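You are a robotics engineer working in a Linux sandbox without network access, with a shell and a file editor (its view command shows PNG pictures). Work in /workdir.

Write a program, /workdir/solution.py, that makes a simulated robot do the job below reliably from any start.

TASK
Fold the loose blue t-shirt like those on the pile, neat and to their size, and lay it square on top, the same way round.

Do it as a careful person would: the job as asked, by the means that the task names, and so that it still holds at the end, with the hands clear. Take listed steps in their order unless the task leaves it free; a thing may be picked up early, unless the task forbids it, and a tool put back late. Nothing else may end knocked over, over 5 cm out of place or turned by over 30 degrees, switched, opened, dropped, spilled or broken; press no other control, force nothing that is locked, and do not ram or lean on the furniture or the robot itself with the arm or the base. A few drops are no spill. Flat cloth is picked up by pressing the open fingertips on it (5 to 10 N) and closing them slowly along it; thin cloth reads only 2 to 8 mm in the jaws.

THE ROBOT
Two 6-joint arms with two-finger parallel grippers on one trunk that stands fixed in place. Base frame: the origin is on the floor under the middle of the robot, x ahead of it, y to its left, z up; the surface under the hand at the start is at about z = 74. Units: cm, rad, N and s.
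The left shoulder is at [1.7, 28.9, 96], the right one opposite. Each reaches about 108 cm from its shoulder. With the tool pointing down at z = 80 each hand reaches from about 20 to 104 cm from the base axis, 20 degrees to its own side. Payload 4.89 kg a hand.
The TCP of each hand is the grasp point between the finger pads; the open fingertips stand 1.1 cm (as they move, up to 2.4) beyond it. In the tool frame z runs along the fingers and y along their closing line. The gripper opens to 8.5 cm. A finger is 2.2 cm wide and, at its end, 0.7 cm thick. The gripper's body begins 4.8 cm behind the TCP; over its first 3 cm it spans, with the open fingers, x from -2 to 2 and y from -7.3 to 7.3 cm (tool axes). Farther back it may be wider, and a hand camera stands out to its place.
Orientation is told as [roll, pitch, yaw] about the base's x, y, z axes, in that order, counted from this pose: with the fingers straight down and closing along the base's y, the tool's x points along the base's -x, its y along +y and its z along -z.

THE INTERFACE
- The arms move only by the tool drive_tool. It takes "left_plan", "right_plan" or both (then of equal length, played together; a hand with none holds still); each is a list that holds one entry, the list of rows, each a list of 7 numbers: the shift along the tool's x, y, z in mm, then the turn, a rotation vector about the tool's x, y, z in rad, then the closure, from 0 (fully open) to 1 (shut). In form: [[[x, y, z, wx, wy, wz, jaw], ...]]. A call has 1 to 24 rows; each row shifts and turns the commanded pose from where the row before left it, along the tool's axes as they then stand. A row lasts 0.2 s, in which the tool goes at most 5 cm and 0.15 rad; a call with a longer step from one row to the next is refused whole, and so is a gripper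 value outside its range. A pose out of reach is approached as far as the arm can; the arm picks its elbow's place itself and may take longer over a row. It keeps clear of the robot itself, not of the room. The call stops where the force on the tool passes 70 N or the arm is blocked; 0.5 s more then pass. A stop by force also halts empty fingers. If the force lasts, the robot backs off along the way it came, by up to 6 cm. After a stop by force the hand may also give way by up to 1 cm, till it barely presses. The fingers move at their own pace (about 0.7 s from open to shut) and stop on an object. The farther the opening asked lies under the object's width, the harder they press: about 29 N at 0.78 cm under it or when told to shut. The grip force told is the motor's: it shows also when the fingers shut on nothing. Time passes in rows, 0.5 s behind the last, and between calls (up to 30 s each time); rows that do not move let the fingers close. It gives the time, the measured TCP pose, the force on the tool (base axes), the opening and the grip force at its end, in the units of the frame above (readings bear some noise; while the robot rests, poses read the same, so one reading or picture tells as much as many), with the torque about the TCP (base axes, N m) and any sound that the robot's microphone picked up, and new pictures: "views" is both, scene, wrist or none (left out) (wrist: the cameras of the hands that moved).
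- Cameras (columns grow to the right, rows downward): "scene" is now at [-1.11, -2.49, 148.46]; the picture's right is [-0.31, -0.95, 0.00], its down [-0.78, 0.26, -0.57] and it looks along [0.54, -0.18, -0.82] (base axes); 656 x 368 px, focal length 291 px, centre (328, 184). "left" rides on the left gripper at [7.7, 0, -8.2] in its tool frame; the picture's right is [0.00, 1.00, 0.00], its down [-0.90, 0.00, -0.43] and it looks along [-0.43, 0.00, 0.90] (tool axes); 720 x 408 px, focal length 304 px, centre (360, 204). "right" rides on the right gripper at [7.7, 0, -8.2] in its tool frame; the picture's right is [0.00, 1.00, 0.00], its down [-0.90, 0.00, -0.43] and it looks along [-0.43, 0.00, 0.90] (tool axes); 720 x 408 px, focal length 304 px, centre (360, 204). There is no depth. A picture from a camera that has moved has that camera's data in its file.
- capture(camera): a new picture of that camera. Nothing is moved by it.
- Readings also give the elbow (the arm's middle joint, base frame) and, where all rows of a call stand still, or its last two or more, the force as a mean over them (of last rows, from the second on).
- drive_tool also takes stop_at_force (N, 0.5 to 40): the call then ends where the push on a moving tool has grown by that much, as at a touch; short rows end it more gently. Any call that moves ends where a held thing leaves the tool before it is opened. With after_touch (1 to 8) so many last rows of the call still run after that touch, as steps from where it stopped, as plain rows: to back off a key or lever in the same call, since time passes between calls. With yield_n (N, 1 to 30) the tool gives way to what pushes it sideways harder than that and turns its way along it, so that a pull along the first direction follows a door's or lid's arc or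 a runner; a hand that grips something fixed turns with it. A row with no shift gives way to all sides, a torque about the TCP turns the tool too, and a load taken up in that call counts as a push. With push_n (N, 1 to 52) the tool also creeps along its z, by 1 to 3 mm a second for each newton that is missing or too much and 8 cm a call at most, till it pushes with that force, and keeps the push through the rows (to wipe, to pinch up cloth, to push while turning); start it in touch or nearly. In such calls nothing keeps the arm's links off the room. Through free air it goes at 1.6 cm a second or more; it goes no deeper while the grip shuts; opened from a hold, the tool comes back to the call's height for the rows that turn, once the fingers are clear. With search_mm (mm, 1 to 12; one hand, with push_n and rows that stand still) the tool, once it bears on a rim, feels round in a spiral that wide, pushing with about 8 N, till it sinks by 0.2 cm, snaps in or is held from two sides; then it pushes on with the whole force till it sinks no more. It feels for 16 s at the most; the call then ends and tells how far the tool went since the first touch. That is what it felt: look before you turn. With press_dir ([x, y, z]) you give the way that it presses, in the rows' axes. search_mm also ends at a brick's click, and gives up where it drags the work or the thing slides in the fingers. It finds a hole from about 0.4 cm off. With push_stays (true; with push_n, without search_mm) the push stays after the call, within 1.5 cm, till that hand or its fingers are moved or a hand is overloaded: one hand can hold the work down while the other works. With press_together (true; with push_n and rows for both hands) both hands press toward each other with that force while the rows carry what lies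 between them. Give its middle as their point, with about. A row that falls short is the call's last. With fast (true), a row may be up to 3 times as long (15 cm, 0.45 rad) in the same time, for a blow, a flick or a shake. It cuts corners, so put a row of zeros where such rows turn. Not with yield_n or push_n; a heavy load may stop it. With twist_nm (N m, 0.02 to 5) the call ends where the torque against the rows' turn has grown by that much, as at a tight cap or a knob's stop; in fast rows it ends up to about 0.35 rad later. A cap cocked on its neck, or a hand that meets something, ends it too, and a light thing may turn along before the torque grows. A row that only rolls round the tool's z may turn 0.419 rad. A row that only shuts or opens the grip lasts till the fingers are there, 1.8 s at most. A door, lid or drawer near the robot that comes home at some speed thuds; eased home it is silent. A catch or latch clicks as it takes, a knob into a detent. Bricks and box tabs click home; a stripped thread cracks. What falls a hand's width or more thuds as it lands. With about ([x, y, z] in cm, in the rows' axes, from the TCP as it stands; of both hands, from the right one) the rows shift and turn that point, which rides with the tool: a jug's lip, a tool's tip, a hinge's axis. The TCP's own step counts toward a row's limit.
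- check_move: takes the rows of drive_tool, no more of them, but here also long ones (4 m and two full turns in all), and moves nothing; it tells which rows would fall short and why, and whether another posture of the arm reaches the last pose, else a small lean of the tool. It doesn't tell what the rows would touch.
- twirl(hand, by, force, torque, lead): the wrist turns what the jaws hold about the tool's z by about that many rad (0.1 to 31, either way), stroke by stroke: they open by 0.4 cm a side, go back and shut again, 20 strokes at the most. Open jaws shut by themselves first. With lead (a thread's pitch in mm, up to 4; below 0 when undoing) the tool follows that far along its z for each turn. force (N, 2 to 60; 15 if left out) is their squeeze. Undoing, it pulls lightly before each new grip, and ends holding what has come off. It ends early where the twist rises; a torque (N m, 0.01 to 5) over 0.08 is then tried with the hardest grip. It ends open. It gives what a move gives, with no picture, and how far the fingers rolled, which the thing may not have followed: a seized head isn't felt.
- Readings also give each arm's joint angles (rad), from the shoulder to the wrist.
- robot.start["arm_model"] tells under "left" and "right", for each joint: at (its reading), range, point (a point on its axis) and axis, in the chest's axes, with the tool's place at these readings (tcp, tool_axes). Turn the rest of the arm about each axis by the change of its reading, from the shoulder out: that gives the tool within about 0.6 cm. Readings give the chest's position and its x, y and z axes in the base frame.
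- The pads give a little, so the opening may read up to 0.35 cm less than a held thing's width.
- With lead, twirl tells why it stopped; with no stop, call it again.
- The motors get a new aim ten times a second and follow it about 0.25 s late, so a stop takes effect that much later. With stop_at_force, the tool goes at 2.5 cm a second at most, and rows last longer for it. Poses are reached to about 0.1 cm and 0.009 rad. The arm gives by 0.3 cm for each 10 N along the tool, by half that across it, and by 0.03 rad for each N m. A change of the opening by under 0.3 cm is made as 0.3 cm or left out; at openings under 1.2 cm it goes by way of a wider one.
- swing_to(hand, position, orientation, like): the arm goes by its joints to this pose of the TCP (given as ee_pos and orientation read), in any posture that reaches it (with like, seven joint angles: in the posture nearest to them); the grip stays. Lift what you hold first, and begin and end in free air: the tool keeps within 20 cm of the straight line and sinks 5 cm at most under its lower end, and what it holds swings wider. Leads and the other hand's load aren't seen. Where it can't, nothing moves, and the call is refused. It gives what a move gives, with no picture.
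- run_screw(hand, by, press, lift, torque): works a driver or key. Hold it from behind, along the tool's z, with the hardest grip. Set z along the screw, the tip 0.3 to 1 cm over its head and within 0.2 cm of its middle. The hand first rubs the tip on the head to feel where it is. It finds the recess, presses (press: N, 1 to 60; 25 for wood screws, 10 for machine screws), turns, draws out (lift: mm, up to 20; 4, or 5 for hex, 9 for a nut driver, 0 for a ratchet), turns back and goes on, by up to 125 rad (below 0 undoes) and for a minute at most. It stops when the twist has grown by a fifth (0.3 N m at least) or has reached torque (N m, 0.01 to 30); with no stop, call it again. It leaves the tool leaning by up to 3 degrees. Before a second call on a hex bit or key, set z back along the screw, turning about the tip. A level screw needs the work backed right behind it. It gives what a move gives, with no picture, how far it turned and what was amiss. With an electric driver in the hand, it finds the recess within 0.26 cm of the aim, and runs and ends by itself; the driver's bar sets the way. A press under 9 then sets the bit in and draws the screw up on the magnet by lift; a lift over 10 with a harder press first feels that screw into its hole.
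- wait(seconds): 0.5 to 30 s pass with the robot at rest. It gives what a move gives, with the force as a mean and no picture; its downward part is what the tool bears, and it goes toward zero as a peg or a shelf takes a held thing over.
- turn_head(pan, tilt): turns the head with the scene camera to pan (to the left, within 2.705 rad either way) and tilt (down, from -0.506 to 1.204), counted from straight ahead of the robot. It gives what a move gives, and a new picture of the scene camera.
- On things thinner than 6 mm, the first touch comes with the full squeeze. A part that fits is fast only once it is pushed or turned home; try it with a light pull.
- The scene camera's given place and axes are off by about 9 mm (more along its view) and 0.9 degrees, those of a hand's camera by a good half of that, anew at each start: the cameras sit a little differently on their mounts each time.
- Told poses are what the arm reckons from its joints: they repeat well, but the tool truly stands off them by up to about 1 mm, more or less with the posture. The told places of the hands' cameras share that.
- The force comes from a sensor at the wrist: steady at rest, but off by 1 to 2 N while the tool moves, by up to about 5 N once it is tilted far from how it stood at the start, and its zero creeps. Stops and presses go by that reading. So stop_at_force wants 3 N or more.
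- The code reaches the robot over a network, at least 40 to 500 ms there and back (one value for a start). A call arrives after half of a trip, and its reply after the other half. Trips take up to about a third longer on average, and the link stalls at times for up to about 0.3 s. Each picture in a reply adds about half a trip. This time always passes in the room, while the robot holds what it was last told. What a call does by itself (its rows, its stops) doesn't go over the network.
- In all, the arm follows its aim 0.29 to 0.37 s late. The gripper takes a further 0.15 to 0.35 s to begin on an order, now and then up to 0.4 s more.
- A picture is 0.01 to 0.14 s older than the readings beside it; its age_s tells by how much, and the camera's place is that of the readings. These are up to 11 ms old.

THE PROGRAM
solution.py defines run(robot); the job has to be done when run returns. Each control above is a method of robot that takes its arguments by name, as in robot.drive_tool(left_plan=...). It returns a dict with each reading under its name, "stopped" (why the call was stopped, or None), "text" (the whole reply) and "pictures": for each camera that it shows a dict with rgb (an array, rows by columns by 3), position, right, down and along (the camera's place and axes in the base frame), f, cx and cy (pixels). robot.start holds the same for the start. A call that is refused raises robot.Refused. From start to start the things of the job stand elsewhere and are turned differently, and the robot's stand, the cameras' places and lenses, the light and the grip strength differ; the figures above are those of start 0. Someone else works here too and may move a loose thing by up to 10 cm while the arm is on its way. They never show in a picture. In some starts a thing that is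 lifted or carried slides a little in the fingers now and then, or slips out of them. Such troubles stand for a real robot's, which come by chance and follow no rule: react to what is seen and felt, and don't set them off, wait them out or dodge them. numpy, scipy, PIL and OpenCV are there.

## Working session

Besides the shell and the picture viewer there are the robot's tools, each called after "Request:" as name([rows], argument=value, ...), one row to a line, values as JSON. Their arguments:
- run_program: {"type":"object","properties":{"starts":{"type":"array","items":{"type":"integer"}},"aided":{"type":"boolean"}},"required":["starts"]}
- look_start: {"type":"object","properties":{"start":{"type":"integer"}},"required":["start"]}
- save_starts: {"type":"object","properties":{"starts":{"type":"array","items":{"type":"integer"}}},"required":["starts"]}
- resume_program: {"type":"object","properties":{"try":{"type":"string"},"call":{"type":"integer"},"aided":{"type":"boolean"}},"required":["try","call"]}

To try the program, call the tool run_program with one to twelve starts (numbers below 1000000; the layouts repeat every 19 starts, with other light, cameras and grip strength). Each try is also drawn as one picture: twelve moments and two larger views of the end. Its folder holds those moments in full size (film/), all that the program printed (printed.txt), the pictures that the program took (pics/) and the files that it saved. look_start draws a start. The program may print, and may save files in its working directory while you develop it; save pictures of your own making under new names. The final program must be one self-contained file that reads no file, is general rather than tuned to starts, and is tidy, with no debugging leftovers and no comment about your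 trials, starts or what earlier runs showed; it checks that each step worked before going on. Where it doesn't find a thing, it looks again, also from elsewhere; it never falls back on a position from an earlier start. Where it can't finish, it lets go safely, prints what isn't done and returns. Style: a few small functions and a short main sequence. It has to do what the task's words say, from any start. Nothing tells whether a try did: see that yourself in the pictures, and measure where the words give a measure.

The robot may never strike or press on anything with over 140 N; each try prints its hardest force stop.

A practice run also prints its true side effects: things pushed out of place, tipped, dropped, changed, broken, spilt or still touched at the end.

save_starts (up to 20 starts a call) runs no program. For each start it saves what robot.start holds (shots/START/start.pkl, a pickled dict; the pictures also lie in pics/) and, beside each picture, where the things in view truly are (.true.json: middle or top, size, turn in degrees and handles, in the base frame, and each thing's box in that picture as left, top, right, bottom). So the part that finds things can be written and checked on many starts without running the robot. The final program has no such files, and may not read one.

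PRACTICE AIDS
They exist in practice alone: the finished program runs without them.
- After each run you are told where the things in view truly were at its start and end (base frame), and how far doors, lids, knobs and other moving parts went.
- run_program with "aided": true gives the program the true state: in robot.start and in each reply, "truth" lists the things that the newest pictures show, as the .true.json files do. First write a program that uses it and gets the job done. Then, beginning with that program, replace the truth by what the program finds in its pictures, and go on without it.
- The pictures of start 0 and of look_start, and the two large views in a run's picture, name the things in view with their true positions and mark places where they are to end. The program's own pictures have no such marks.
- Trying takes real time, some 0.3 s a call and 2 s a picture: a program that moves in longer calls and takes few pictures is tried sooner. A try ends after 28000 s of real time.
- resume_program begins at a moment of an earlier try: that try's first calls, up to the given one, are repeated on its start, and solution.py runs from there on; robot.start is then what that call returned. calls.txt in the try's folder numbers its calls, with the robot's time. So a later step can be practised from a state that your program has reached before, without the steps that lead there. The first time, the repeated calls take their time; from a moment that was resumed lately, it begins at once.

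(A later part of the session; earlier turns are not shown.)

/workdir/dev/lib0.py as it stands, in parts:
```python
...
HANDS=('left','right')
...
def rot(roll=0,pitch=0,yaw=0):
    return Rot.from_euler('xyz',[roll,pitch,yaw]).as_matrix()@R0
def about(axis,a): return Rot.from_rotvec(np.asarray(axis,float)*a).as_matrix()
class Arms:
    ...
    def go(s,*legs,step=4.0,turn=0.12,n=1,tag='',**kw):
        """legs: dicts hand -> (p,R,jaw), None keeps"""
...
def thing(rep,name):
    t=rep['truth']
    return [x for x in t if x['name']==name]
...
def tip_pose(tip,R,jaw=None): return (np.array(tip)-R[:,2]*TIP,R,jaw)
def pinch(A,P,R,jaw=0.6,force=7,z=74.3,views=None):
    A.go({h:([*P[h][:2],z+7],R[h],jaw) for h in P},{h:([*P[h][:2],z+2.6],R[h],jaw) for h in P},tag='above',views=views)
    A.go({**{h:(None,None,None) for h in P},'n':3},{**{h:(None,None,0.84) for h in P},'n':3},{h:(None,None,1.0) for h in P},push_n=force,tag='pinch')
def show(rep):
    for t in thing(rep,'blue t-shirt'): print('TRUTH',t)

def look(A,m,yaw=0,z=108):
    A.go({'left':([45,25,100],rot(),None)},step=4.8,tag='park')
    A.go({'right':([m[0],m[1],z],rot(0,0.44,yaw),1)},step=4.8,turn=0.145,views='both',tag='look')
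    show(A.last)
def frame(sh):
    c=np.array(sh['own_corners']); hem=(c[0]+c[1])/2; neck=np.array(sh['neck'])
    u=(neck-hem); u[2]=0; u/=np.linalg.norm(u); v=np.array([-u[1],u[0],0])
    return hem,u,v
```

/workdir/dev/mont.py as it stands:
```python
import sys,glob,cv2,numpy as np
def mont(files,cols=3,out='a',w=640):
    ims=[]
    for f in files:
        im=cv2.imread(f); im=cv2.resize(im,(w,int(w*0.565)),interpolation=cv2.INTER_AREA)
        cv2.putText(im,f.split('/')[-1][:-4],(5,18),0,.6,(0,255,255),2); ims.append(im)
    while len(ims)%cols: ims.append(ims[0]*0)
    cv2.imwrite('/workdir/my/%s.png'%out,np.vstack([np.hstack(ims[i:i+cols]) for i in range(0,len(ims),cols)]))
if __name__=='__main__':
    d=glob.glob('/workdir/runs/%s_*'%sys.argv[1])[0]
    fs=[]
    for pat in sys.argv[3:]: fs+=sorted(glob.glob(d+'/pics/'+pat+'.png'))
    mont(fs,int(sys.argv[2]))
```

Request:
run_program(starts=[0], aided=true)

```text
start 0: the program ran to its end; ended at 51 s after 14 calls; force stops 0; side effects: none; picture: runs/004_start0/film.png
truly, at the start (base frame, cm): blue t-shirt middle [59.1, -13.7, 74.2], its own corners (two of the hem, then the upper outer ends) [[30.8, 0.8, 74.2], [35.9, -35.3, 74.3], [75.5, -39.1, 74.3], [67.8, 15.3, 74.3]], the middle of its top edge [81.3, -10.5, 74.2], 100% lying open; folded blue t-shirt middle [46.0, -52.5, 77.1], turned -66.0 degrees; folded blue t-shirt middle [46.8, -51.6, 75.0], turned -69.0 degrees; puncture caddy middle [49.0, 38.5, 75.5], turned -90.0 degrees
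truly, at the end (base frame, cm): blue t-shirt middle [58.5, -6.3, 74.7], its own corners (two of the hem, then the upper outer ends) [[32.2, -1.7, 74.2], [34.4, -17.3, 74.2], [69.9, -3.1, 74.4], [69.2, -4.7, 74.1]], the middle of its top edge [80.6, -4.5, 74.2], 61% lying open; puncture caddy middle [49.0, 38.5, 75.5], turned -90.0 degrees; valve case middle [38.5, 55.0, 76.8], turned -90.0 degrees; patch tin middle [52.5, 56.0, 76.8], turned -90.0 degrees; tyre chalk middle [45.5, 58.5, 77.3], turned -90.0 degrees; glue tube middle [60.5, 56.0, 78.0], turned -90.0 degrees
 77.5] o[-0.    0.    0.15] F[ 1.3 -0.3  0.2] w0.44
6 release t=22.6/149 l p[71.9 12.4 92.4] o[-0.    0.    0.14] F[ 0.1 -0.5  0.1] w2.96 | r p[33.6  7.  92.5] o[0.01 0.   0.14] F[ 0.   0.6 -0.3] w3.04
TRUTH {'name': 'blue t-shirt', 'centre': [58.1, -3.5, 74.4], 'corners': [[30.8, 5.8, 74.9], [34.7, -22.0, 74.2], [74.2, -25.5, 74.2], [76.7, 12.6, 74.1]], 'top_z': 76.1, 'own_corners': [[31.9, -0.7, 74.3], [34.7, -22.0, 74.2], [74.2, -25.5, 74.2], [68.9, -4.1, 74.1]], 'lies_open': 0.79, 'neck': [79.6, 3.0, 74.2]}
7 above t=25.1/152 l p[74.7 -7.7 76.8] o[ 0.01 -0.01  0.14] F[-0.3 -0.5  0.2] w3.28 | r p[ 37.  -13.2  76.9] o[-0.   -0.    0.14] F[0.2 0.4 0.3] w3.31
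8 pinch t=32.9/205 l p[74.8 -7.7 76.7] o[ 0.   -0.    0.14] F[-0.1 -0.1  5.7] w0.48 | r p[ 37.1 -13.1  76.6] o[-0.   -0.    0.14] F[-0.3 -0.9  5.8] w0.56
9 lift t=36.7/229 l p[73.  6. 98.] o[ 0.   -0.    0.14] F[-0.6 -0.4 -0.2] w0.36 | r p[34.7  0.7 98.1] o[0.   0.   0.14] F[ 0.9 -0.2 -1. ] w0.48
10 lay t=39.0/241 l p[74.5 -3.8 89.4] o[-0.    0.    0.14] F[-0.7 -0.3  0. ] w0.36 | r p[36.2 -9.1 89.4] o[ 0.   -0.    0.14] F[0.2 0.1 0.6] w0.48
11 lay t=42.3/263 l p[ 75.8 -13.6  77.4] o[0.   0.   0.14] F[-0.6  0.4  1.5] w0.29 | r p[ 37.6 -19.1  77.4] o[-0.01  0.    0.14] F[0.5 0.7 0.7] w0.52
12 release t=45.4/277 l p[ 76.  -15.6  90.5] o[-0.   -0.    0.14] F[-0.2 -0.4  0. ] w2.96 | r p[ 37.8 -21.2  92.4] o[0.   0.   0.14] F[ 0.   0.4 -0.8] w3.00
    > left hand out of reach, approached as far as the arm can: row 8 (row 8: joint 3 at its end (1 is at the shoulder); short by 1.9 cm and 0.0 rad)
TRUTH {'name': 'blue t-shirt', 'centre': [58.5, -6.3, 74.7], 'corners': [[31.6, 1.7, 75.5], [35.9, -21.9, 75.8], [81.2, -13.1, 74.8], [76.5, 7.7, 74.8]], 'top_z': 77.0, 'own_corners': [[32.2, -1.7, 74.2], [34.4, -17.3, 74.2], [69.9, -3.1, 74.4], [69.2, -4.7, 74.1]], 'lies_open': 0.61, 'neck': [80.6, -4.5, 74.2]}
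13 park t=48.8/279 l p[ 45.  25. 100.] o[-0.   -0.01  0.01] F[-0.1  0.  -0.2] w2.96 | r p[ 37.8 -21.2  92.4] o[0.   0.   0.14] F[ 0.   0.6 -0.5] w3.00
14 look t=50.9/282 l p[ 45.  25. 100.] o[ 0.   -0.    0.01] F[-0.7  0.1 -0.2] w2.96 | r p[ 57.3   0.  108. ] o[0.   0.43 0.01] F[ 0.  -1.7 -1.4] w0.00
TRUTH {'name': 'blue t-shirt', 'centre': [58.5, -6.3, 74.7], 'corners': [[31.6, 1.7, 75.5], [35.9, -21.9, 75.8], [81.2, -13.1, 74.8], [76.5, 7.7, 74.8]], 'top_z': 77.0, 'own_corners': [[32.2, -1.7, 74.2], [34.4, -17.3, 74.2], [69.9, -3.1, 74.4], [69.2, -4.7, 74.1]], 'lies_open': 0.61, 'neck': [80.6, -4.5, 74.2]}
```

```bash
cd /workdir; head -12 runs/004_start0/printed.txt | cut -c1-220; ls runs/004_start0/pics | grep png | tr '\n' ' '; python3 dev/mont.py 004 3 '00[4-9]*' '01*' 
```

```text
1 above t=3.6/3 l p[73.6 -1.5 76.9] o[0.   0.   0.14] F[-0.1 -0.1 -0.2] w3.35 | r p[35.9 -6.8 77. ] o[0.   0.   0.14] F[0.4 0.2 0.3] w3.35
2 pinch t=11.3/56 l p[73.5 -1.6 76.6] o[-0.   -0.01  0.14] F[-0.2 -0.1  7.2] w0.48 | r p[36.  -6.8 76.6] o[ 0.   -0.    0.14] F[1.6 0.8 7.1] w0.48
3 lift t=14.3/87 l p[ 75.6 -13.6  95.8] o[0.   0.   0.14] F[-1.  -0.2 -0.4] w0.44 | r p[ 37.4 -19.3  96.2] o[0.   0.   0.14] F[ 1.6  0.4 -0.6] w0.44
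    > left hand out of reach, approached as far as the arm can: row 11 (row 11: joint 3 at its end (1 is at the shoulder); short by 0.5 cm and 0.0 rad)
4 lay t=16.4/104 l p[74.3 -5.3 89.4] o[0.   0.   0.14] F[-0.7 -0.5 -0.3] w0.44 | r p[ 36.1 -10.8  89.4] o[-0.    0.    0.14] F[ 1.1 -0.2 -0.2] w0.44
5 lay t=19.6/139 l p[72.2 10.4 77.4] o[-0.    0.    0.14] F[-1.  -0.3  0.4] w0.48 | r p[33.9  5.2 77.5] o[-0.    0.    0.15] F[ 1.3 -0.3  0.2] w0.44
6 release t=22.6/149 l p[71.9 12.4 92.4] o[-0.    0.    0.14] F[ 0.1 -0.5  0.1] w2.96 | r p[33.6  7.  92.5] o[0.01 0.   0.14] F[ 0.   0.6 -0.3] w3.04
TRUTH {'name': 'blue t-shirt', 'centre': [58.1, -3.5, 74.4], 'corners': [[30.8, 5.8, 74.9], [34.7, -22.0, 74.2], [74.2, -25.5, 74.2], [76.7, 12.6, 74.1]], 'top_z': 76.1, 'own_corners': [[31.9, -0.7, 74.3], [34.7, -22.0, 
7 above t=25.1/152 l p[74.7 -7.7 76.8] o[ 0.01 -0.01  0.14] F[-0.3 -0.5  0.2] w3.28 | r p[ 37.  -13.2  76.9] o[-0.   -0.    0.14] F[0.2 0.4 0.3] w3.31
8 pinch t=32.9/205 l p[74.8 -7.7 76.7] o[ 0.   -0.    0.14] F[-0.1 -0.1  5.7] w0.48 | r p[ 37.1 -13.1  76.6] o[-0.   -0.    0.14] F[-0.3 -0.9  5.8] w0.56
9 lift t=36.7/229 l p[73.  6. 98.] o[ 0.   -0.    0.14] F[-0.6 -0.4 -0.2] w0.36 | r p[34.7  0.7 98.1] o[0.   0.   0.14] F[ 0.9 -0.2 -1. ] w0.48
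10 lay t=39.0/241 l p[74.5 -3.8 89.4] o[-0.    0.    0.14] F[-0.7 -0.3  0. ] w0.36 | r p[36.2 -9.1 89.4] o[ 0.   -0.    0.14] F[0.2 0.1 0.6] w0.48
000_left.png 000_right.png 000_scene.png 004_left.png 004_right.png 004_scene.png 005_left.png 005_right.png 005_scene.png 006_left.png 006_right.png 007_left.png 007_right.png 007_scene.png 011_left.png 011_right.png 011_scene.png 012_left.png 012_right.png 012_scene.png 013_left.png 013_right.png 014_left.png 014_right.png 014_scene.png 016_right.png 016_scene.png 
```

View /workdir/my/a.png

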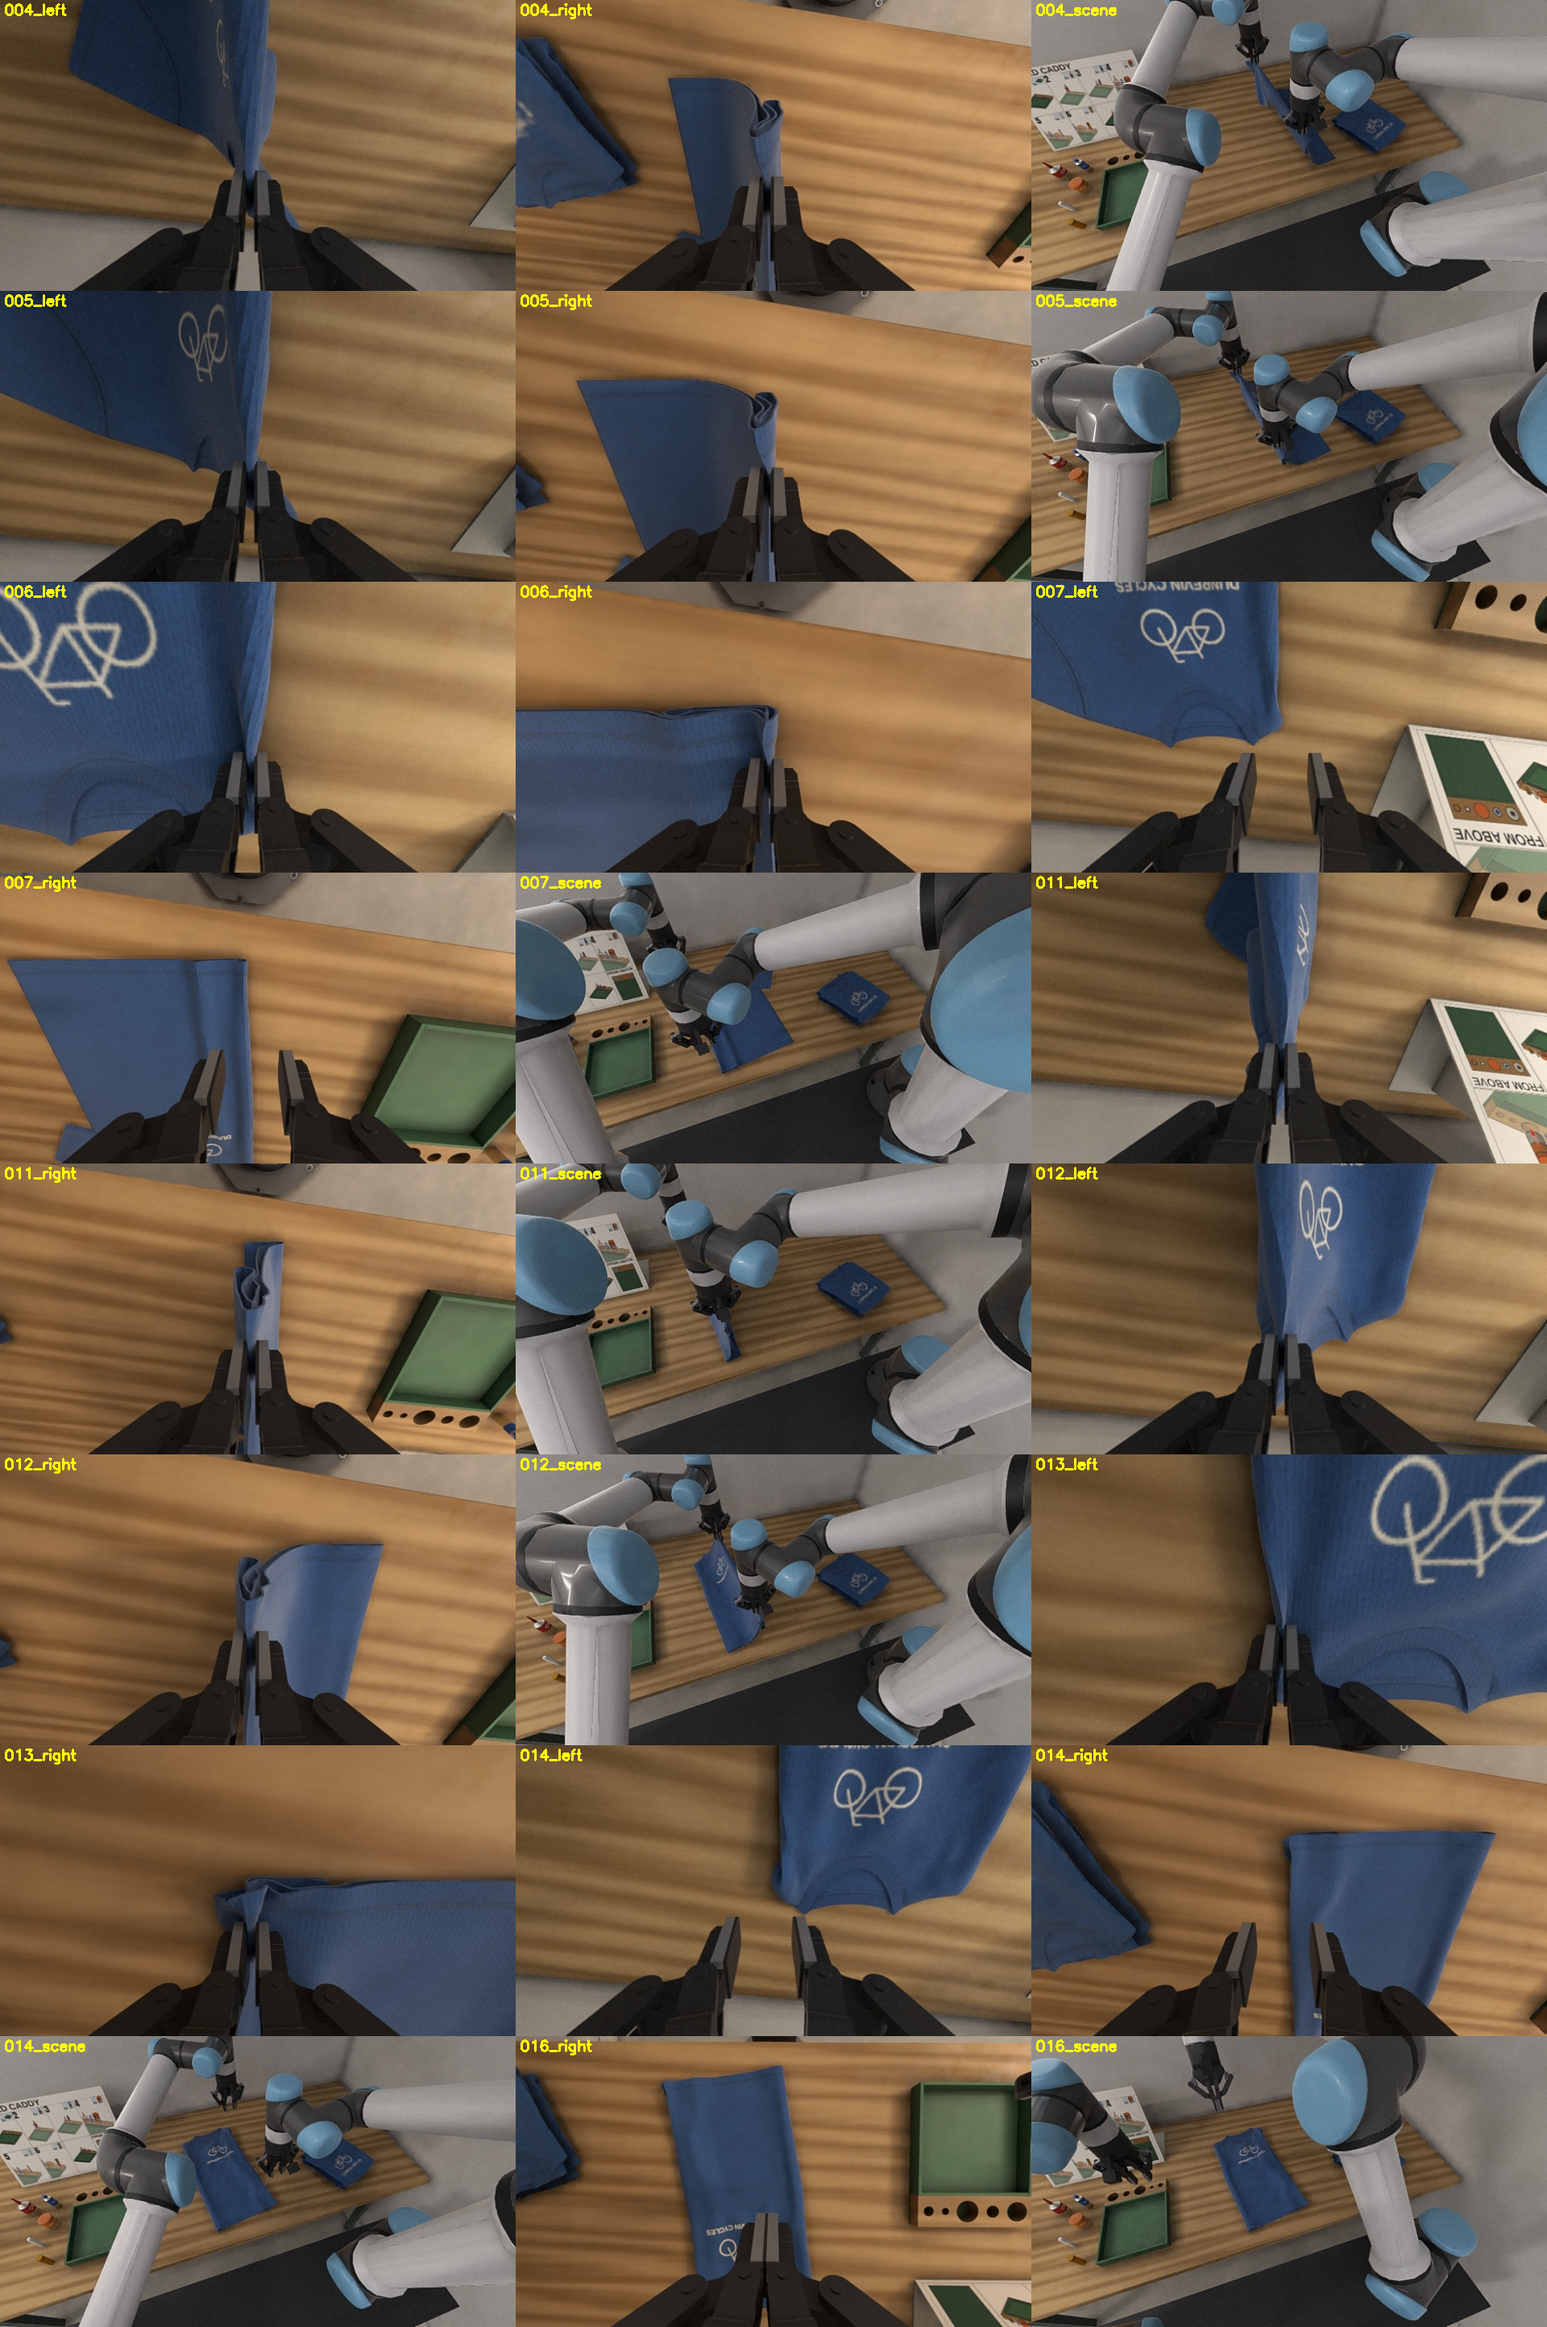

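```bash
cd /workdir; cat > dev/e3.py <<'EOF'
def flip(A,o,u,v,end,yaw2=0):
    yaw=np.arctan2(u[1],u[0]); S={'left':1,'right':-1}
    P={h:o+u*2.5+v*S[h]*16.3 for h in HANDS}
    R={h:rot(0,0,yaw-S[h]*np.pi/2) for h in HANDS}
    pinch(A,P,R,jaw=0.65)
    def at(c,h,a):
        vv=np.array([-np.sin(a),np.cos(a),0])
        return {k:tip_pose([*(np.array([c[0],c[1],0])+vv*S[k]*16.5)[:2],74+h],rot(0,0,a-S[k]*np.pi/2)) for k in HANDS}
    c=o+u*2.5
    u2=np.array([np.cos(yaw2),np.sin(yaw2)])
    A.go(at(c,3,yaw),at(c+u*15,30,yaw),at(end-u2*40,52,yaw2),step=4,tag='lift',views='scene')
    A.go(at(end-u2*52,51,yaw2),{'n':3},at(end-u2*25,22,yaw2),step=3,tag='lay',views='both')
    A.go(at(end-u2*4,3,yaw2),at(end,1,yaw2),step=3,tag='lay',views='wrist')
    u3=np.r_[u2,0]
    A.go({**{h:(None,None,0.65) for h in P},'n':1},{'n':1},{h:(A.p[h]+u3*2+Z*3,None,None) for h in P},{h:(A.p[h]+Z*15-u3*3,None,None) for h in P},step=3,tag='release',views='scene')
    show(A.last)
def run(robot):
    A=Arms(robot)
    sh=thing(robot.start,'blue t-shirt')[0]
    hem,u,v=frame(sh)
    flip(A,hem,u,v,np.array([80,-2.]))
    look(A,[66,-2])
EOF
cat dev/lib0.py dev/e3.py > solution.py
```

```text
(no output)
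```

Request:
run_program(starts=[0,6,10], aided=true)

```text
start 0: the program ran to its end; ended at 35 s after 8 calls; force stops 0; side effects: none; picture: runs/005_start0/film.png
truly, at the start (base frame, cm): blue t-shirt middle [59.1, -13.7, 74.2], its own corners (two of the hem, then the upper outer ends) [[30.8, 0.8, 74.2], [35.9, -35.3, 74.3], [75.5, -39.1, 74.3], [67.8, 15.3, 74.3]], the middle of its top edge [81.3, -10.5, 74.2], 100% lying open; folded blue t-shirt middle [46.0, -52.5, 77.1], turned -66.0 degrees; folded blue t-shirt middle [46.8, -51.6, 75.0], turned -69.0 degrees; puncture caddy middle [49.0, 38.5, 75.5], turned -90.0 degrees
truly, at the end (base frame, cm): blue t-shirt middle [58.5, -2.9, 74.4], its own corners (two of the hem, then the upper outer ends) [[78.7, 15.7, 75.1], [78.1, -19.7, 75.4], [44.1, -22.6, 75.6], [43.8, 20.6, 74.5]], the middle of its top edge [36.4, -4.0, 74.2], 92% lying open; puncture caddy middle [49.0, 38.5, 75.5], turned -90.0 degrees; valve case middle [38.5, 55.0, 76.8], turned -90.0 degrees; patch tin middle [52.5, 56.0, 76.8], turned -90.0 degrees; tyre chalk middle [45.5, 58.5, 77.3], turned -90.0 degrees; glue tube middle [60.5, 56.0, 78.0], turned -90.0 degrees
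1 above t=4.2/4 l p[33.5 -0.8 76.9] o[-0.   -0.   -1.43] F[-0.4 -0.4  0.3] w2.92 | r p[ 38.1 -33.   77. ] o[0.   0.   1.71] F[ 0.1 -0.4 -0.2] w2.96
2 pinch t=11.6/50 l p[33.6 -0.8 76.6] o[ 0.   -0.   -1.43] F[-3.4 -0.7 12.3] w0.52 | r p[ 38.1 -33.   76.6] o[0.   0.   1.71] F[0.9 0.  3.6] w0.23
3 lift t=15.7/77 l p[ 40.2  14.4 128.2] o[-0.    0.01 -1.57] F[ 0.  -1.  -0.8] w0.48 | r p[ 39.9 -18.6 128.1] o[ 0.01 -0.    1.57] F[ 0.2  0.6 -0.7] w0.23
4 lay t=20.9/111 l p[55.  14.4 98.6] o[-0.   -0.   -1.57] F[-0.1 -0.4 -0.2] w0.48 | r p[ 55.2 -18.5  98.6] o[-0.   -0.    1.57] F[-0.2  0.7  0.4] w0.23
5 lay t=24.2/130 l p[80.1 14.6 77.4] o[-0.   -0.   -1.57] F[-1.1 -0.5 -0.1] w0.48 | r p[ 80.  -18.6  77.4] o[-0.    0.    1.57] F[-0.4  1.1 -0.3] w0.23
6 release t=27.4/139 l p[77.  14.5 92.3] o[ 0.   -0.   -1.57] F[-0.4  0.1  0.2] w3.00 | r p[ 77.  -18.6  92.4] o[-0.01  0.    1.57] F[ 0.2  0.  -0.4] w3.04
TRUTH {'name': 'blue t-shirt', 'centre': [58.5, -2.9, 74.4], 'corners': [[44.4, 21.6, 74.2], [44.8, -26.2, 74.2], [80.2, -19.9, 74.3], [81.0, 15.9, 75.0]], 'top_z': 76.8, 'own_corners': [[78.7, 15.7, 75.1], [78.1, -19.7, 75.4], [44.1, -22.6, 75.6], [43.8, 20.6, 74.5]], 'lies_open': 0.92, 'neck': [36.4, -4.0, 74.2]}
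7 park t=31.1/141 l p[ 44.9  24.9 100. ] o[ 0. -0.  0.] F[-0.1 -0.4  0.1] w3.00 | r p[ 77.  -18.6  92.4] o[-0.    0.    1.57] F[0.2 0.1 0.1] w3.04
8 look t=34.9/144 l p[ 45.   24.9 100. ] o[0. 0. 0.] F[ 0.2 -0.7  0. ] w3.00 | r p[ 65.9  -2.  108. ] o[0.   0.44 0.  ] F[ 0.8 -1.5 -2.4] w0.00
TRUTH {'name': 'blue t-shirt', 'centre': [58.5, -2.9, 74.4], 'corners': [[44.4, 21.6, 74.2], [44.8, -26.2, 74.2], [80.2, -19.9, 74.3], [81.0, 15.9, 75.0]], 'top_z': 76.8, 'own_corners': [[78.7, 15.7, 75.1], [78.1, -19.7, 75.4], [44.1, -22.6, 75.6], [43.8, 20.6, 74.5]], 'lies_open': 0.92, 'neck': [36.4, -4.0, 74.2]}

start 6: the program ran to its end; ended at 36 s after 8 calls; force stops 0; side effects: none; picture: runs/005_start6/film.png
truly, at the start (base frame, cm): blue t-shirt middle [58.7, 3.5, 74.2], its own corners (two of the hem, then the upper outer ends) [[30.2, 17.5, 74.2], [35.9, -18.5, 74.3], [75.5, -21.6, 74.3], [66.9, 32.6, 74.3]], the middle of its top edge [80.8, 7.0, 74.2], 100% lying open; folded blue t-shirt middle [44.1, -47.2, 77.1], turned -99.0 degrees; folded blue t-shirt middle [45.1, -47.7, 75.0], turned -102.0 degrees; puncture caddy middle [44.0, 48.5, 75.5], turned -90.0 degrees; caddy leaflet middle [78.9, 60.0, 87.3], turned -90.0 degrees
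truly, at the end (base frame, cm): blue t-shirt middle [58.3, -2.3, 74.4], its own corners (two of the hem, then the upper outer ends) [[78.7, 16.0, 75.0], [78.4, -19.4, 75.2], [43.6, -20.8, 76.1], [43.5, 16.7, 76.1]], the middle of its top edge [36.2, -2.6, 74.3], 91% lying open; puncture caddy middle [44.0, 48.5, 75.5], turned -90.0 degrees
1 above t=4.2/5 l p[33.  16.  76.9] o[-0.    0.   -1.41] F[ 0.4 -0.4  0.3] w2.96 | r p[ 38.1 -16.2  76.9] o[0.   0.   1.73] F[-0.1  0.5  0.2] w2.96
2 pinch t=12.0/50 l p[33.  15.9 76.7] o[-0.   -0.   -1.41] F[0.3 0.2 3.2] w0.49 | r p[ 38.1 -16.2  76.6] o[ 0.   -0.    1.73] F[-1.6 -1.  15.2] w0.49
3 lift t=16.0/83 l p[ 39.8  14.3 128. ] o[ 0.    0.   -1.57] F[-1.  -0.3 -0.4] w0.43 | r p[ 39.9 -18.4 128.2] o[ 0.   -0.    1.57] F[ 0.1  0.6 -0.3] w0.32
4 lay t=21.1/109 l p[55.2 14.6 98.5] o[-0.    0.   -1.57] F[ 0.4 -0.5 -0.1] w0.43 | r p[ 55.1 -18.6  98.4] o[ 0.   -0.    1.57] F[0.4 0.6 0.2] w0.32
5 lay t=24.5/130 l p[80.  14.6 77.5] o[ 0.    0.   -1.57] F[ 0.  -1.2  0.4] w0.43 | r p[ 80.  -18.6  77.6] o[-0.    0.01  1.57] F[-0.3  0.6  0.7] w0.32
6 release t=27.8/142 l p[76.9 14.7 92.4] o[ 0.    0.   -1.57] F[ 0.2 -0.1 -0.2] w2.93 | r p[ 77.  -18.6  92.6] o[-0.    0.01  1.57] F[ 0.6  0.2 -0.4] w3.04
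TRUTH {'name': 'blue t-shirt', 'centre': [58.3, -2.3, 74.4], 'corners': [[43.4, 20.3, 74.4], [44.5, -24.9, 74.1], [80.9, -20.2, 74.4], [81.1, 16.1, 75.2]], 'top_z': 76.3, 'own_corners': [[78.7, 16.0, 75.0], [78.4, -19.4, 75.2], [43.6, -20.8, 76.1], [43.5, 16.7, 76.1]], 'lies_open': 0.91, 'neck': [36.2, -2.6, 74.3]}
7 park t=31.5/144 l p[ 45.  25. 100.] o[-0.01 -0.01  0.  ] F[ 0.5 -0.1  0.2] w2.93 | r p[ 77.  -18.6  92.6] o[-0.    0.01  1.57] F[0.3 0.3 0.2] w3.04
8 look t=35.4/146 l p[ 45.  25. 100.] o[-0.01 -0.   -0.  ] F[ 0.2 -0.2 -0.2] w2.93 | r p[ 66.   -2.1 108. ] o[ 0.    0.44 -0.  ] F[-2.   0.3  0.7] w0.00
TRUTH {'name': 'blue t-shirt', 'centre': [58.3, -2.3, 74.4], 'corners': [[43.4, 20.3, 74.4], [44.5, -24.9, 74.1], [80.9, -20.2, 74.4], [81.1, 16.1, 75.2]], 'top_z': 76.3, 'own_corners': [[78.7, 16.0, 75.0], [78.4, -19.4, 75.2], [43.6, -20.8, 76.1], [43.5, 16.7, 76.1]], 'lies_open': 0.91, 'neck': [36.2, -2.6, 74.3]}

start 10: the program ran to its end; ended at 35 s after 8 calls; force stops 0; side effects: none; picture: runs/005_start10/film.png
truly, at the start (base frame, cm): blue t-shirt middle [59.6, 0.0, 74.2], its own corners (two of the hem, then the upper outer ends) [[30.9, 13.6, 74.2], [37.1, -22.4, 74.3], [76.7, -24.9, 74.3], [67.4, 29.2, 74.3]], the middle of its top edge [81.7, 3.8, 74.2], 100% lying open; folded blue t-shirt middle [41.2, -40.5, 77.1], turned -90.0 degrees; folded blue t-shirt middle [42.1, -40.2, 75.0], turned -93.0 degrees; puncture caddy middle [44.0, 48.5, 75.5], turned -90.0 degrees
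truly, at the end (base frame, cm): blue t-shirt middle [58.2, -2.5, 74.4], its own corners (two of the hem, then the upper outer ends) [[78.6, 15.8, 75.1], [79.0, -20.0, 75.4], [45.4, -29.0, 74.7], [43.3, 20.5, 74.6]], the middle of its top edge [36.0, -2.5, 74.2], 95% lying open; puncture caddy middle [44.0, 48.5, 75.5], turned -90.0 degrees
1 above t=4.1/5 l p[33.7 12.1 76.9] o[ 0.   0.  -1.4] F[-0.3  0.1  0.3] w3.04 | r p[ 39.2 -20.   77. ] o[0.   0.   1.74] F[ 0.1 -0.4  0.1] w2.99
2 pinch t=12.5/65 l p[33.8 12.1 76.7] o[ 0.   0.  -1.4] F[-1.6  0.6  6.9] w0.48 | r p[ 39.2 -20.   76.7] o[0.   0.   1.74] F[0.4 0.1 3.9] w0.37
3 lift t=16.4/106 l p[ 40.1  14.7 128.2] o[ 0.    0.   -1.57] F[-0.7 -1.9  0.3] w0.44 | r p[ 39.9 -18.6 128.1] o[ 0.   -0.01  1.58] F[ 0.6  0.4 -0.9] w0.37
4 lay t=21.6/144 l p[54.9 14.4 98.4] o[-0.    0.   -1.57] F[-0.8  0.2  0.1] w0.39 | r p[ 55.1 -18.7  98.5] o[0.   0.   1.57] F[-0.4  0.2 -0.4] w0.37
5 lay t=25.0/170 l p[80.  14.5 77.4] o[-0.   -0.01 -1.57] F[-0.2 -0.3  1.8] w0.44 | r p[ 80.1 -18.6  77.5] o[-0.    0.    1.57] F[-0.2  0.4  0.9] w0.37
6 release t=28.3/182 l p[77.  14.4 92.3] o[ 0.   -0.01 -1.57] F[-0.1 -0.2  0.1] w2.99 | r p[ 77.  -18.7  92.5] o[-0.    0.    1.57] F[ 0.3 -0.8 -0.1] w2.97
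TRUTH {'name': 'blue t-shirt', 'centre': [58.2, -2.5, 74.4], 'corners': [[43.8, 21.6, 74.5], [45.4, -29.0, 74.7], [81.3, -20.4, 75.1], [80.9, 16.0, 75.0]], 'top_z': 76.8, 'own_corners': [[78.6, 15.8, 75.1], [79.0, -20.0, 75.4], [45.4, -29.0, 74.7], [43.3, 20.5, 74.6]], 'lies_open': 0.95, 'neck': [36.0, -2.5, 74.2]}
7 park t=32.0/184 l p[ 45.   24.9 100. ] o[0. 0. 0.] F[-0.4  0.2  0.3] w3.04 | r p[ 77.  -18.7  92.5] o[-0.    0.    1.57] F[ 0.  -0.1 -0.8] w2.97
8 look t=35.2/186 l p[ 45.   24.9 100. ] o[0. 0. 0.] F[-0.9  0.   0.3] w3.04 | r p[ 66.  -2. 108.] o[-0.01  0.44 -0.01] F[-1.3  0.1  0.1] w0.00
TRUTH {'name': 'blue t-shirt', 'centre': [58.2, -2.5, 74.4], 'corners': [[43.8, 21.6, 74.5], [45.4, -29.0, 74.7], [81.3, -20.4, 75.1], [80.9, 16.0, 75.0]], 'top_z': 76.8, 'own_corners': [[78.6, 15.8, 75.1], [79.0, -20.0, 75.4], [45.4, -29.0, 74.7], [43.3, 20.5, 74.6]], 'lies_open': 0.95, 'neck': [36.0, -2.5, 74.2]}
```

```bash
cd /workdir; ls runs
```

```text
002_start0
003_start0
004_start0
005_start0
005_start10
005_start6
```

```bash
cd /workdir; ls runs/005_start0/pics | grep png | tr '\n' ' '; cd dev; python3 -c "
from mont import *
r='/workdir/runs/005_start'
mont([r+'0/pics/'+n+'.png' for n in ('004_scene','005_scene','006_left')]+[sorted(glob.glob(r+s+'/pics/*right.png'))[-1] for s in ('0','6','10')],3,w=520)"
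```

```text
000_left.png 000_right.png 000_scene.png 004_scene.png 005_left.png 005_right.png 005_scene.png 006_left.png 006_right.png 007_scene.png 009_right.png 009_scene.png 
```

View /workdir/my/a.png

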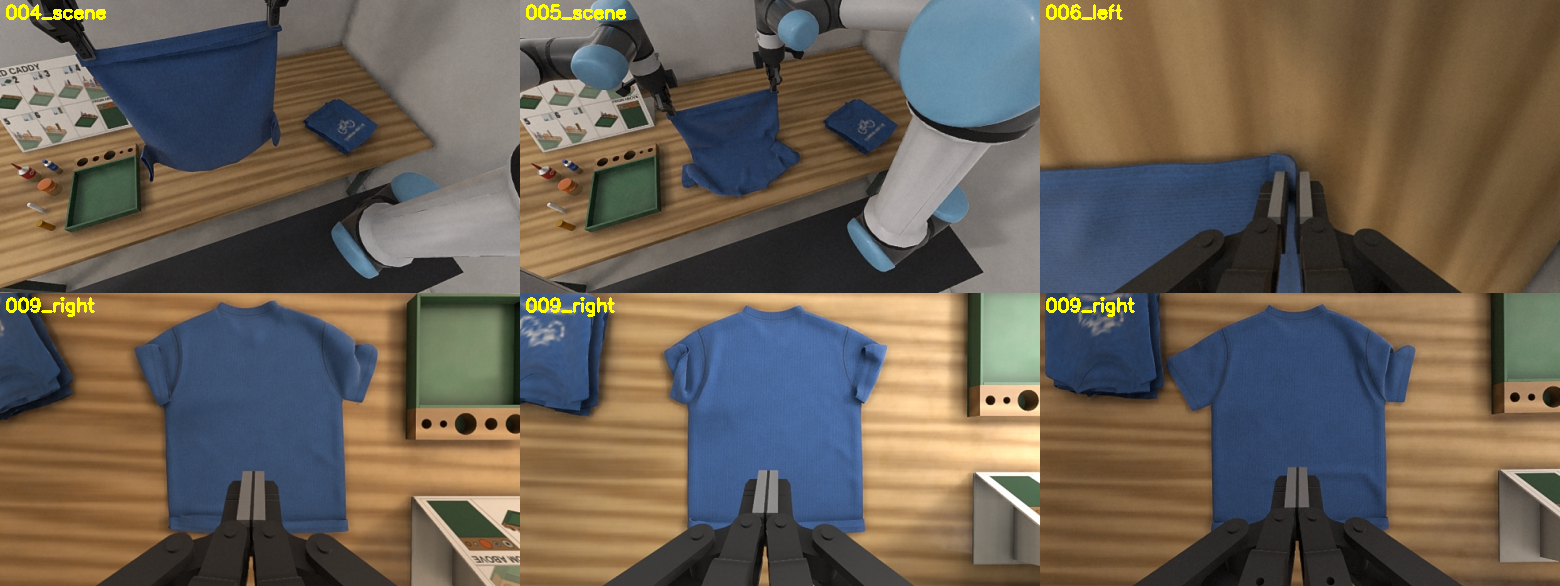

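```bash
cd /workdir; python3 - <<'EOF'
import pickle
print({s:pickle.load(open(f'shots/{s}/start.pkl','rb'))['pictures']['scene']['f'] for s in range(19)})
s=open('dev/lib0.py').read()
s=s[:s.index('def look(')]+'''
F={0: 291.1, 1: 252.2, 2: 219.6, 3: 291.5, 4: 286.6, 5: 295.8, 6: 244.2, 7: 255.7, 8: 247.7, 9: 304.4, 10: 227.7, 11: 222.0, 12: 232.3, 13: 260.3, 14: 291.9, 15: 296.9, 16: 242.4, 17: 222.2, 18: 272.7}
def which(robot):
    f=robot.start['pictures']['scene']['f']
    return min(F,key=lambda k:abs(F[k]-f))
def look(A,m,yaw=0,z=100,views='wrist',park=(50,25,100)):
    A.go({'left':(park,rot(),None)},step=4.8,turn=0.145,tag='park')
    R=rot(0,0.44,yaw)
    A.go({'right':(np.array([m[0],m[1],z])+np.array([np.cos(yaw),np.sin(yaw),0])*7,R,1)},step=4.8,turn=0.145,views=views,tag='look')
    show(A.last)
def frame(sh):
    c=np.array(sh['own_corners']); hem=(c[0]+c[1])/2; neck=np.array(sh['neck'])
    u=(neck-hem); u[2]=0; u/=np.linalg.norm(u); v=np.array([-u[1],u[0],0])
    return hem,u,v
'''
s=s.replace('''    for t in thing(rep,'blue t-shirt'): print('TRUTH',t)''','''    for t in thing(rep,'blue t-shirt'):
        c=np.array(t['own_corners']); n=np.array(t['neck']); u,v=FR
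        print('TRUTH top',t['top_z'],'open',t['lies_open'],'neck',n,'own(u,v,z)',[[round(float(x),1) for x in ((p-n)@u,(p-n)@v,p[2])] for p in c],'corners',[[round(float(x),1) for x in ((p-n)@u,(p-n)@v,p[2])] for p in np.array(t['corners'])])''')
s+="FR=[np.array([1.,0,0]),np.array([0,1.,0])]\n"
s=s.replace("""{**{h:(None,None,0.84) for h in P},'n':3}""","""{**{h:(None,None,0.84) for h in P},'n':max(1,int((0.84-jaw)/0.075))}""")
open('dev/lib0.py','w').write(s)
EOF
cat > dev/e4.py <<'EOF'
def fold_under(A,P,R,out,path,jaw,tilt=0.0,stretch=0.3,views=None):
    pinch(A,P,R,jaw=jaw)
    along=(P['left']-P['right']); along[2]=0; along/=np.linalg.norm(along)
    st={'left':along*stretch,'right':-along*stretch}
    ax=np.cross(Z,out)
    def at(o,h,t=0):
        return {k:tip_pose([*(P[k]+st[k]+out*o)[:2],74+h],about(ax,t*tilt)@R[k]) for k in P}
    up,down=path
    A.go(*[at(*x) for x in up],{'n':2},step=2.5,tag='lift',views=views)
    A.go(*[at(*x) for x in down],step=2,tag='lay',views=views)
    A.go({**{h:(None,None,0.7) for h in P},'n':1},{'n':1},{h:(A.p[h]+out*2+Z*3,None,None) for h in P},{h:(A.p[h]+Z*12,R[h],None) for h in P},step=3,tag='release',views='wrist')
    show(A.last)
VAR={6:(0.6,0),10:(0.7,0),8:(0.76,0),18:(0.6,0.5),1:(0.7,0.5),7:(0.7,0.25)}
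def run(robot):
    A=Arms(robot)
    jaw,tilt=VAR[which(robot)]; print('VAR',jaw,tilt)
    sh=thing(robot.start,'blue t-shirt')[0]
    o,u,v=frame(sh); FR[:]=u,v; yaw=np.arctan2(u[1],u[0])
    R={h:rot(0,0,yaw) for h in HANDS}
    W=9.7
    fold_under(A,{'left':o+u*43+v*W,'right':o+u*3+v*W},R,v,([(0,3),(-5,13),(-12,21)],[(-8,16),(5,3,1),(8,1,1)]),jaw,tilt)
    o=np.array(thing(A.last,'blue t-shirt')[0]['neck'])-u*48.4
    fold_under(A,{'left':o+u*43-v*W,'right':o+u*3-v*W},R,-v,([(0,3),(-3,10),(-9,17),(-18,20)],[(-16,17),(-1,3,1),(1,1,1)]),jaw,tilt,views='wrist')
    o=np.array(thing(A.last,'blue t-shirt')[0]['neck'])-u*48.4
    look(A,o+u*25,yaw+np.pi/2,z=96)
    R={'left':rot(0,0,yaw-np.pi/2),'right':rot(0,0,yaw+np.pi/2)}
    P={'left':o+u*24.3+v*8,'right':o+u*24.3-v*8}
    A.go({'right':(P['right']+Z*15,R['right'],jaw)},step=4.8)
    fold_under(A,P,R,-u,([(0,3),(-4,13),(-11,22),(-20,26)],[(-19,23),(2,4,1),(5,1.5,1)]),jaw-0.05,tilt,views='both')
    o=np.array(thing(A.last,'blue t-shirt')[0]['neck'])-u*12
    look(A,o,yaw,z=92,views='both')
EOF
cat dev/lib0.py dev/e4.py > solution.py
```

```text
{0: 291.1, 1: 252.2, 2: 219.6, 3: 291.5, 4: 286.6, 5: 295.8, 6: 244.2, 7: 255.7, 8: 247.7, 9: 304.4, 10: 227.7, 11: 222.0, 12: 232.3, 13: 260.3, 14: 291.9, 15: 296.9, 16: 242.4, 17: 222.2, 18: 272.7}
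```

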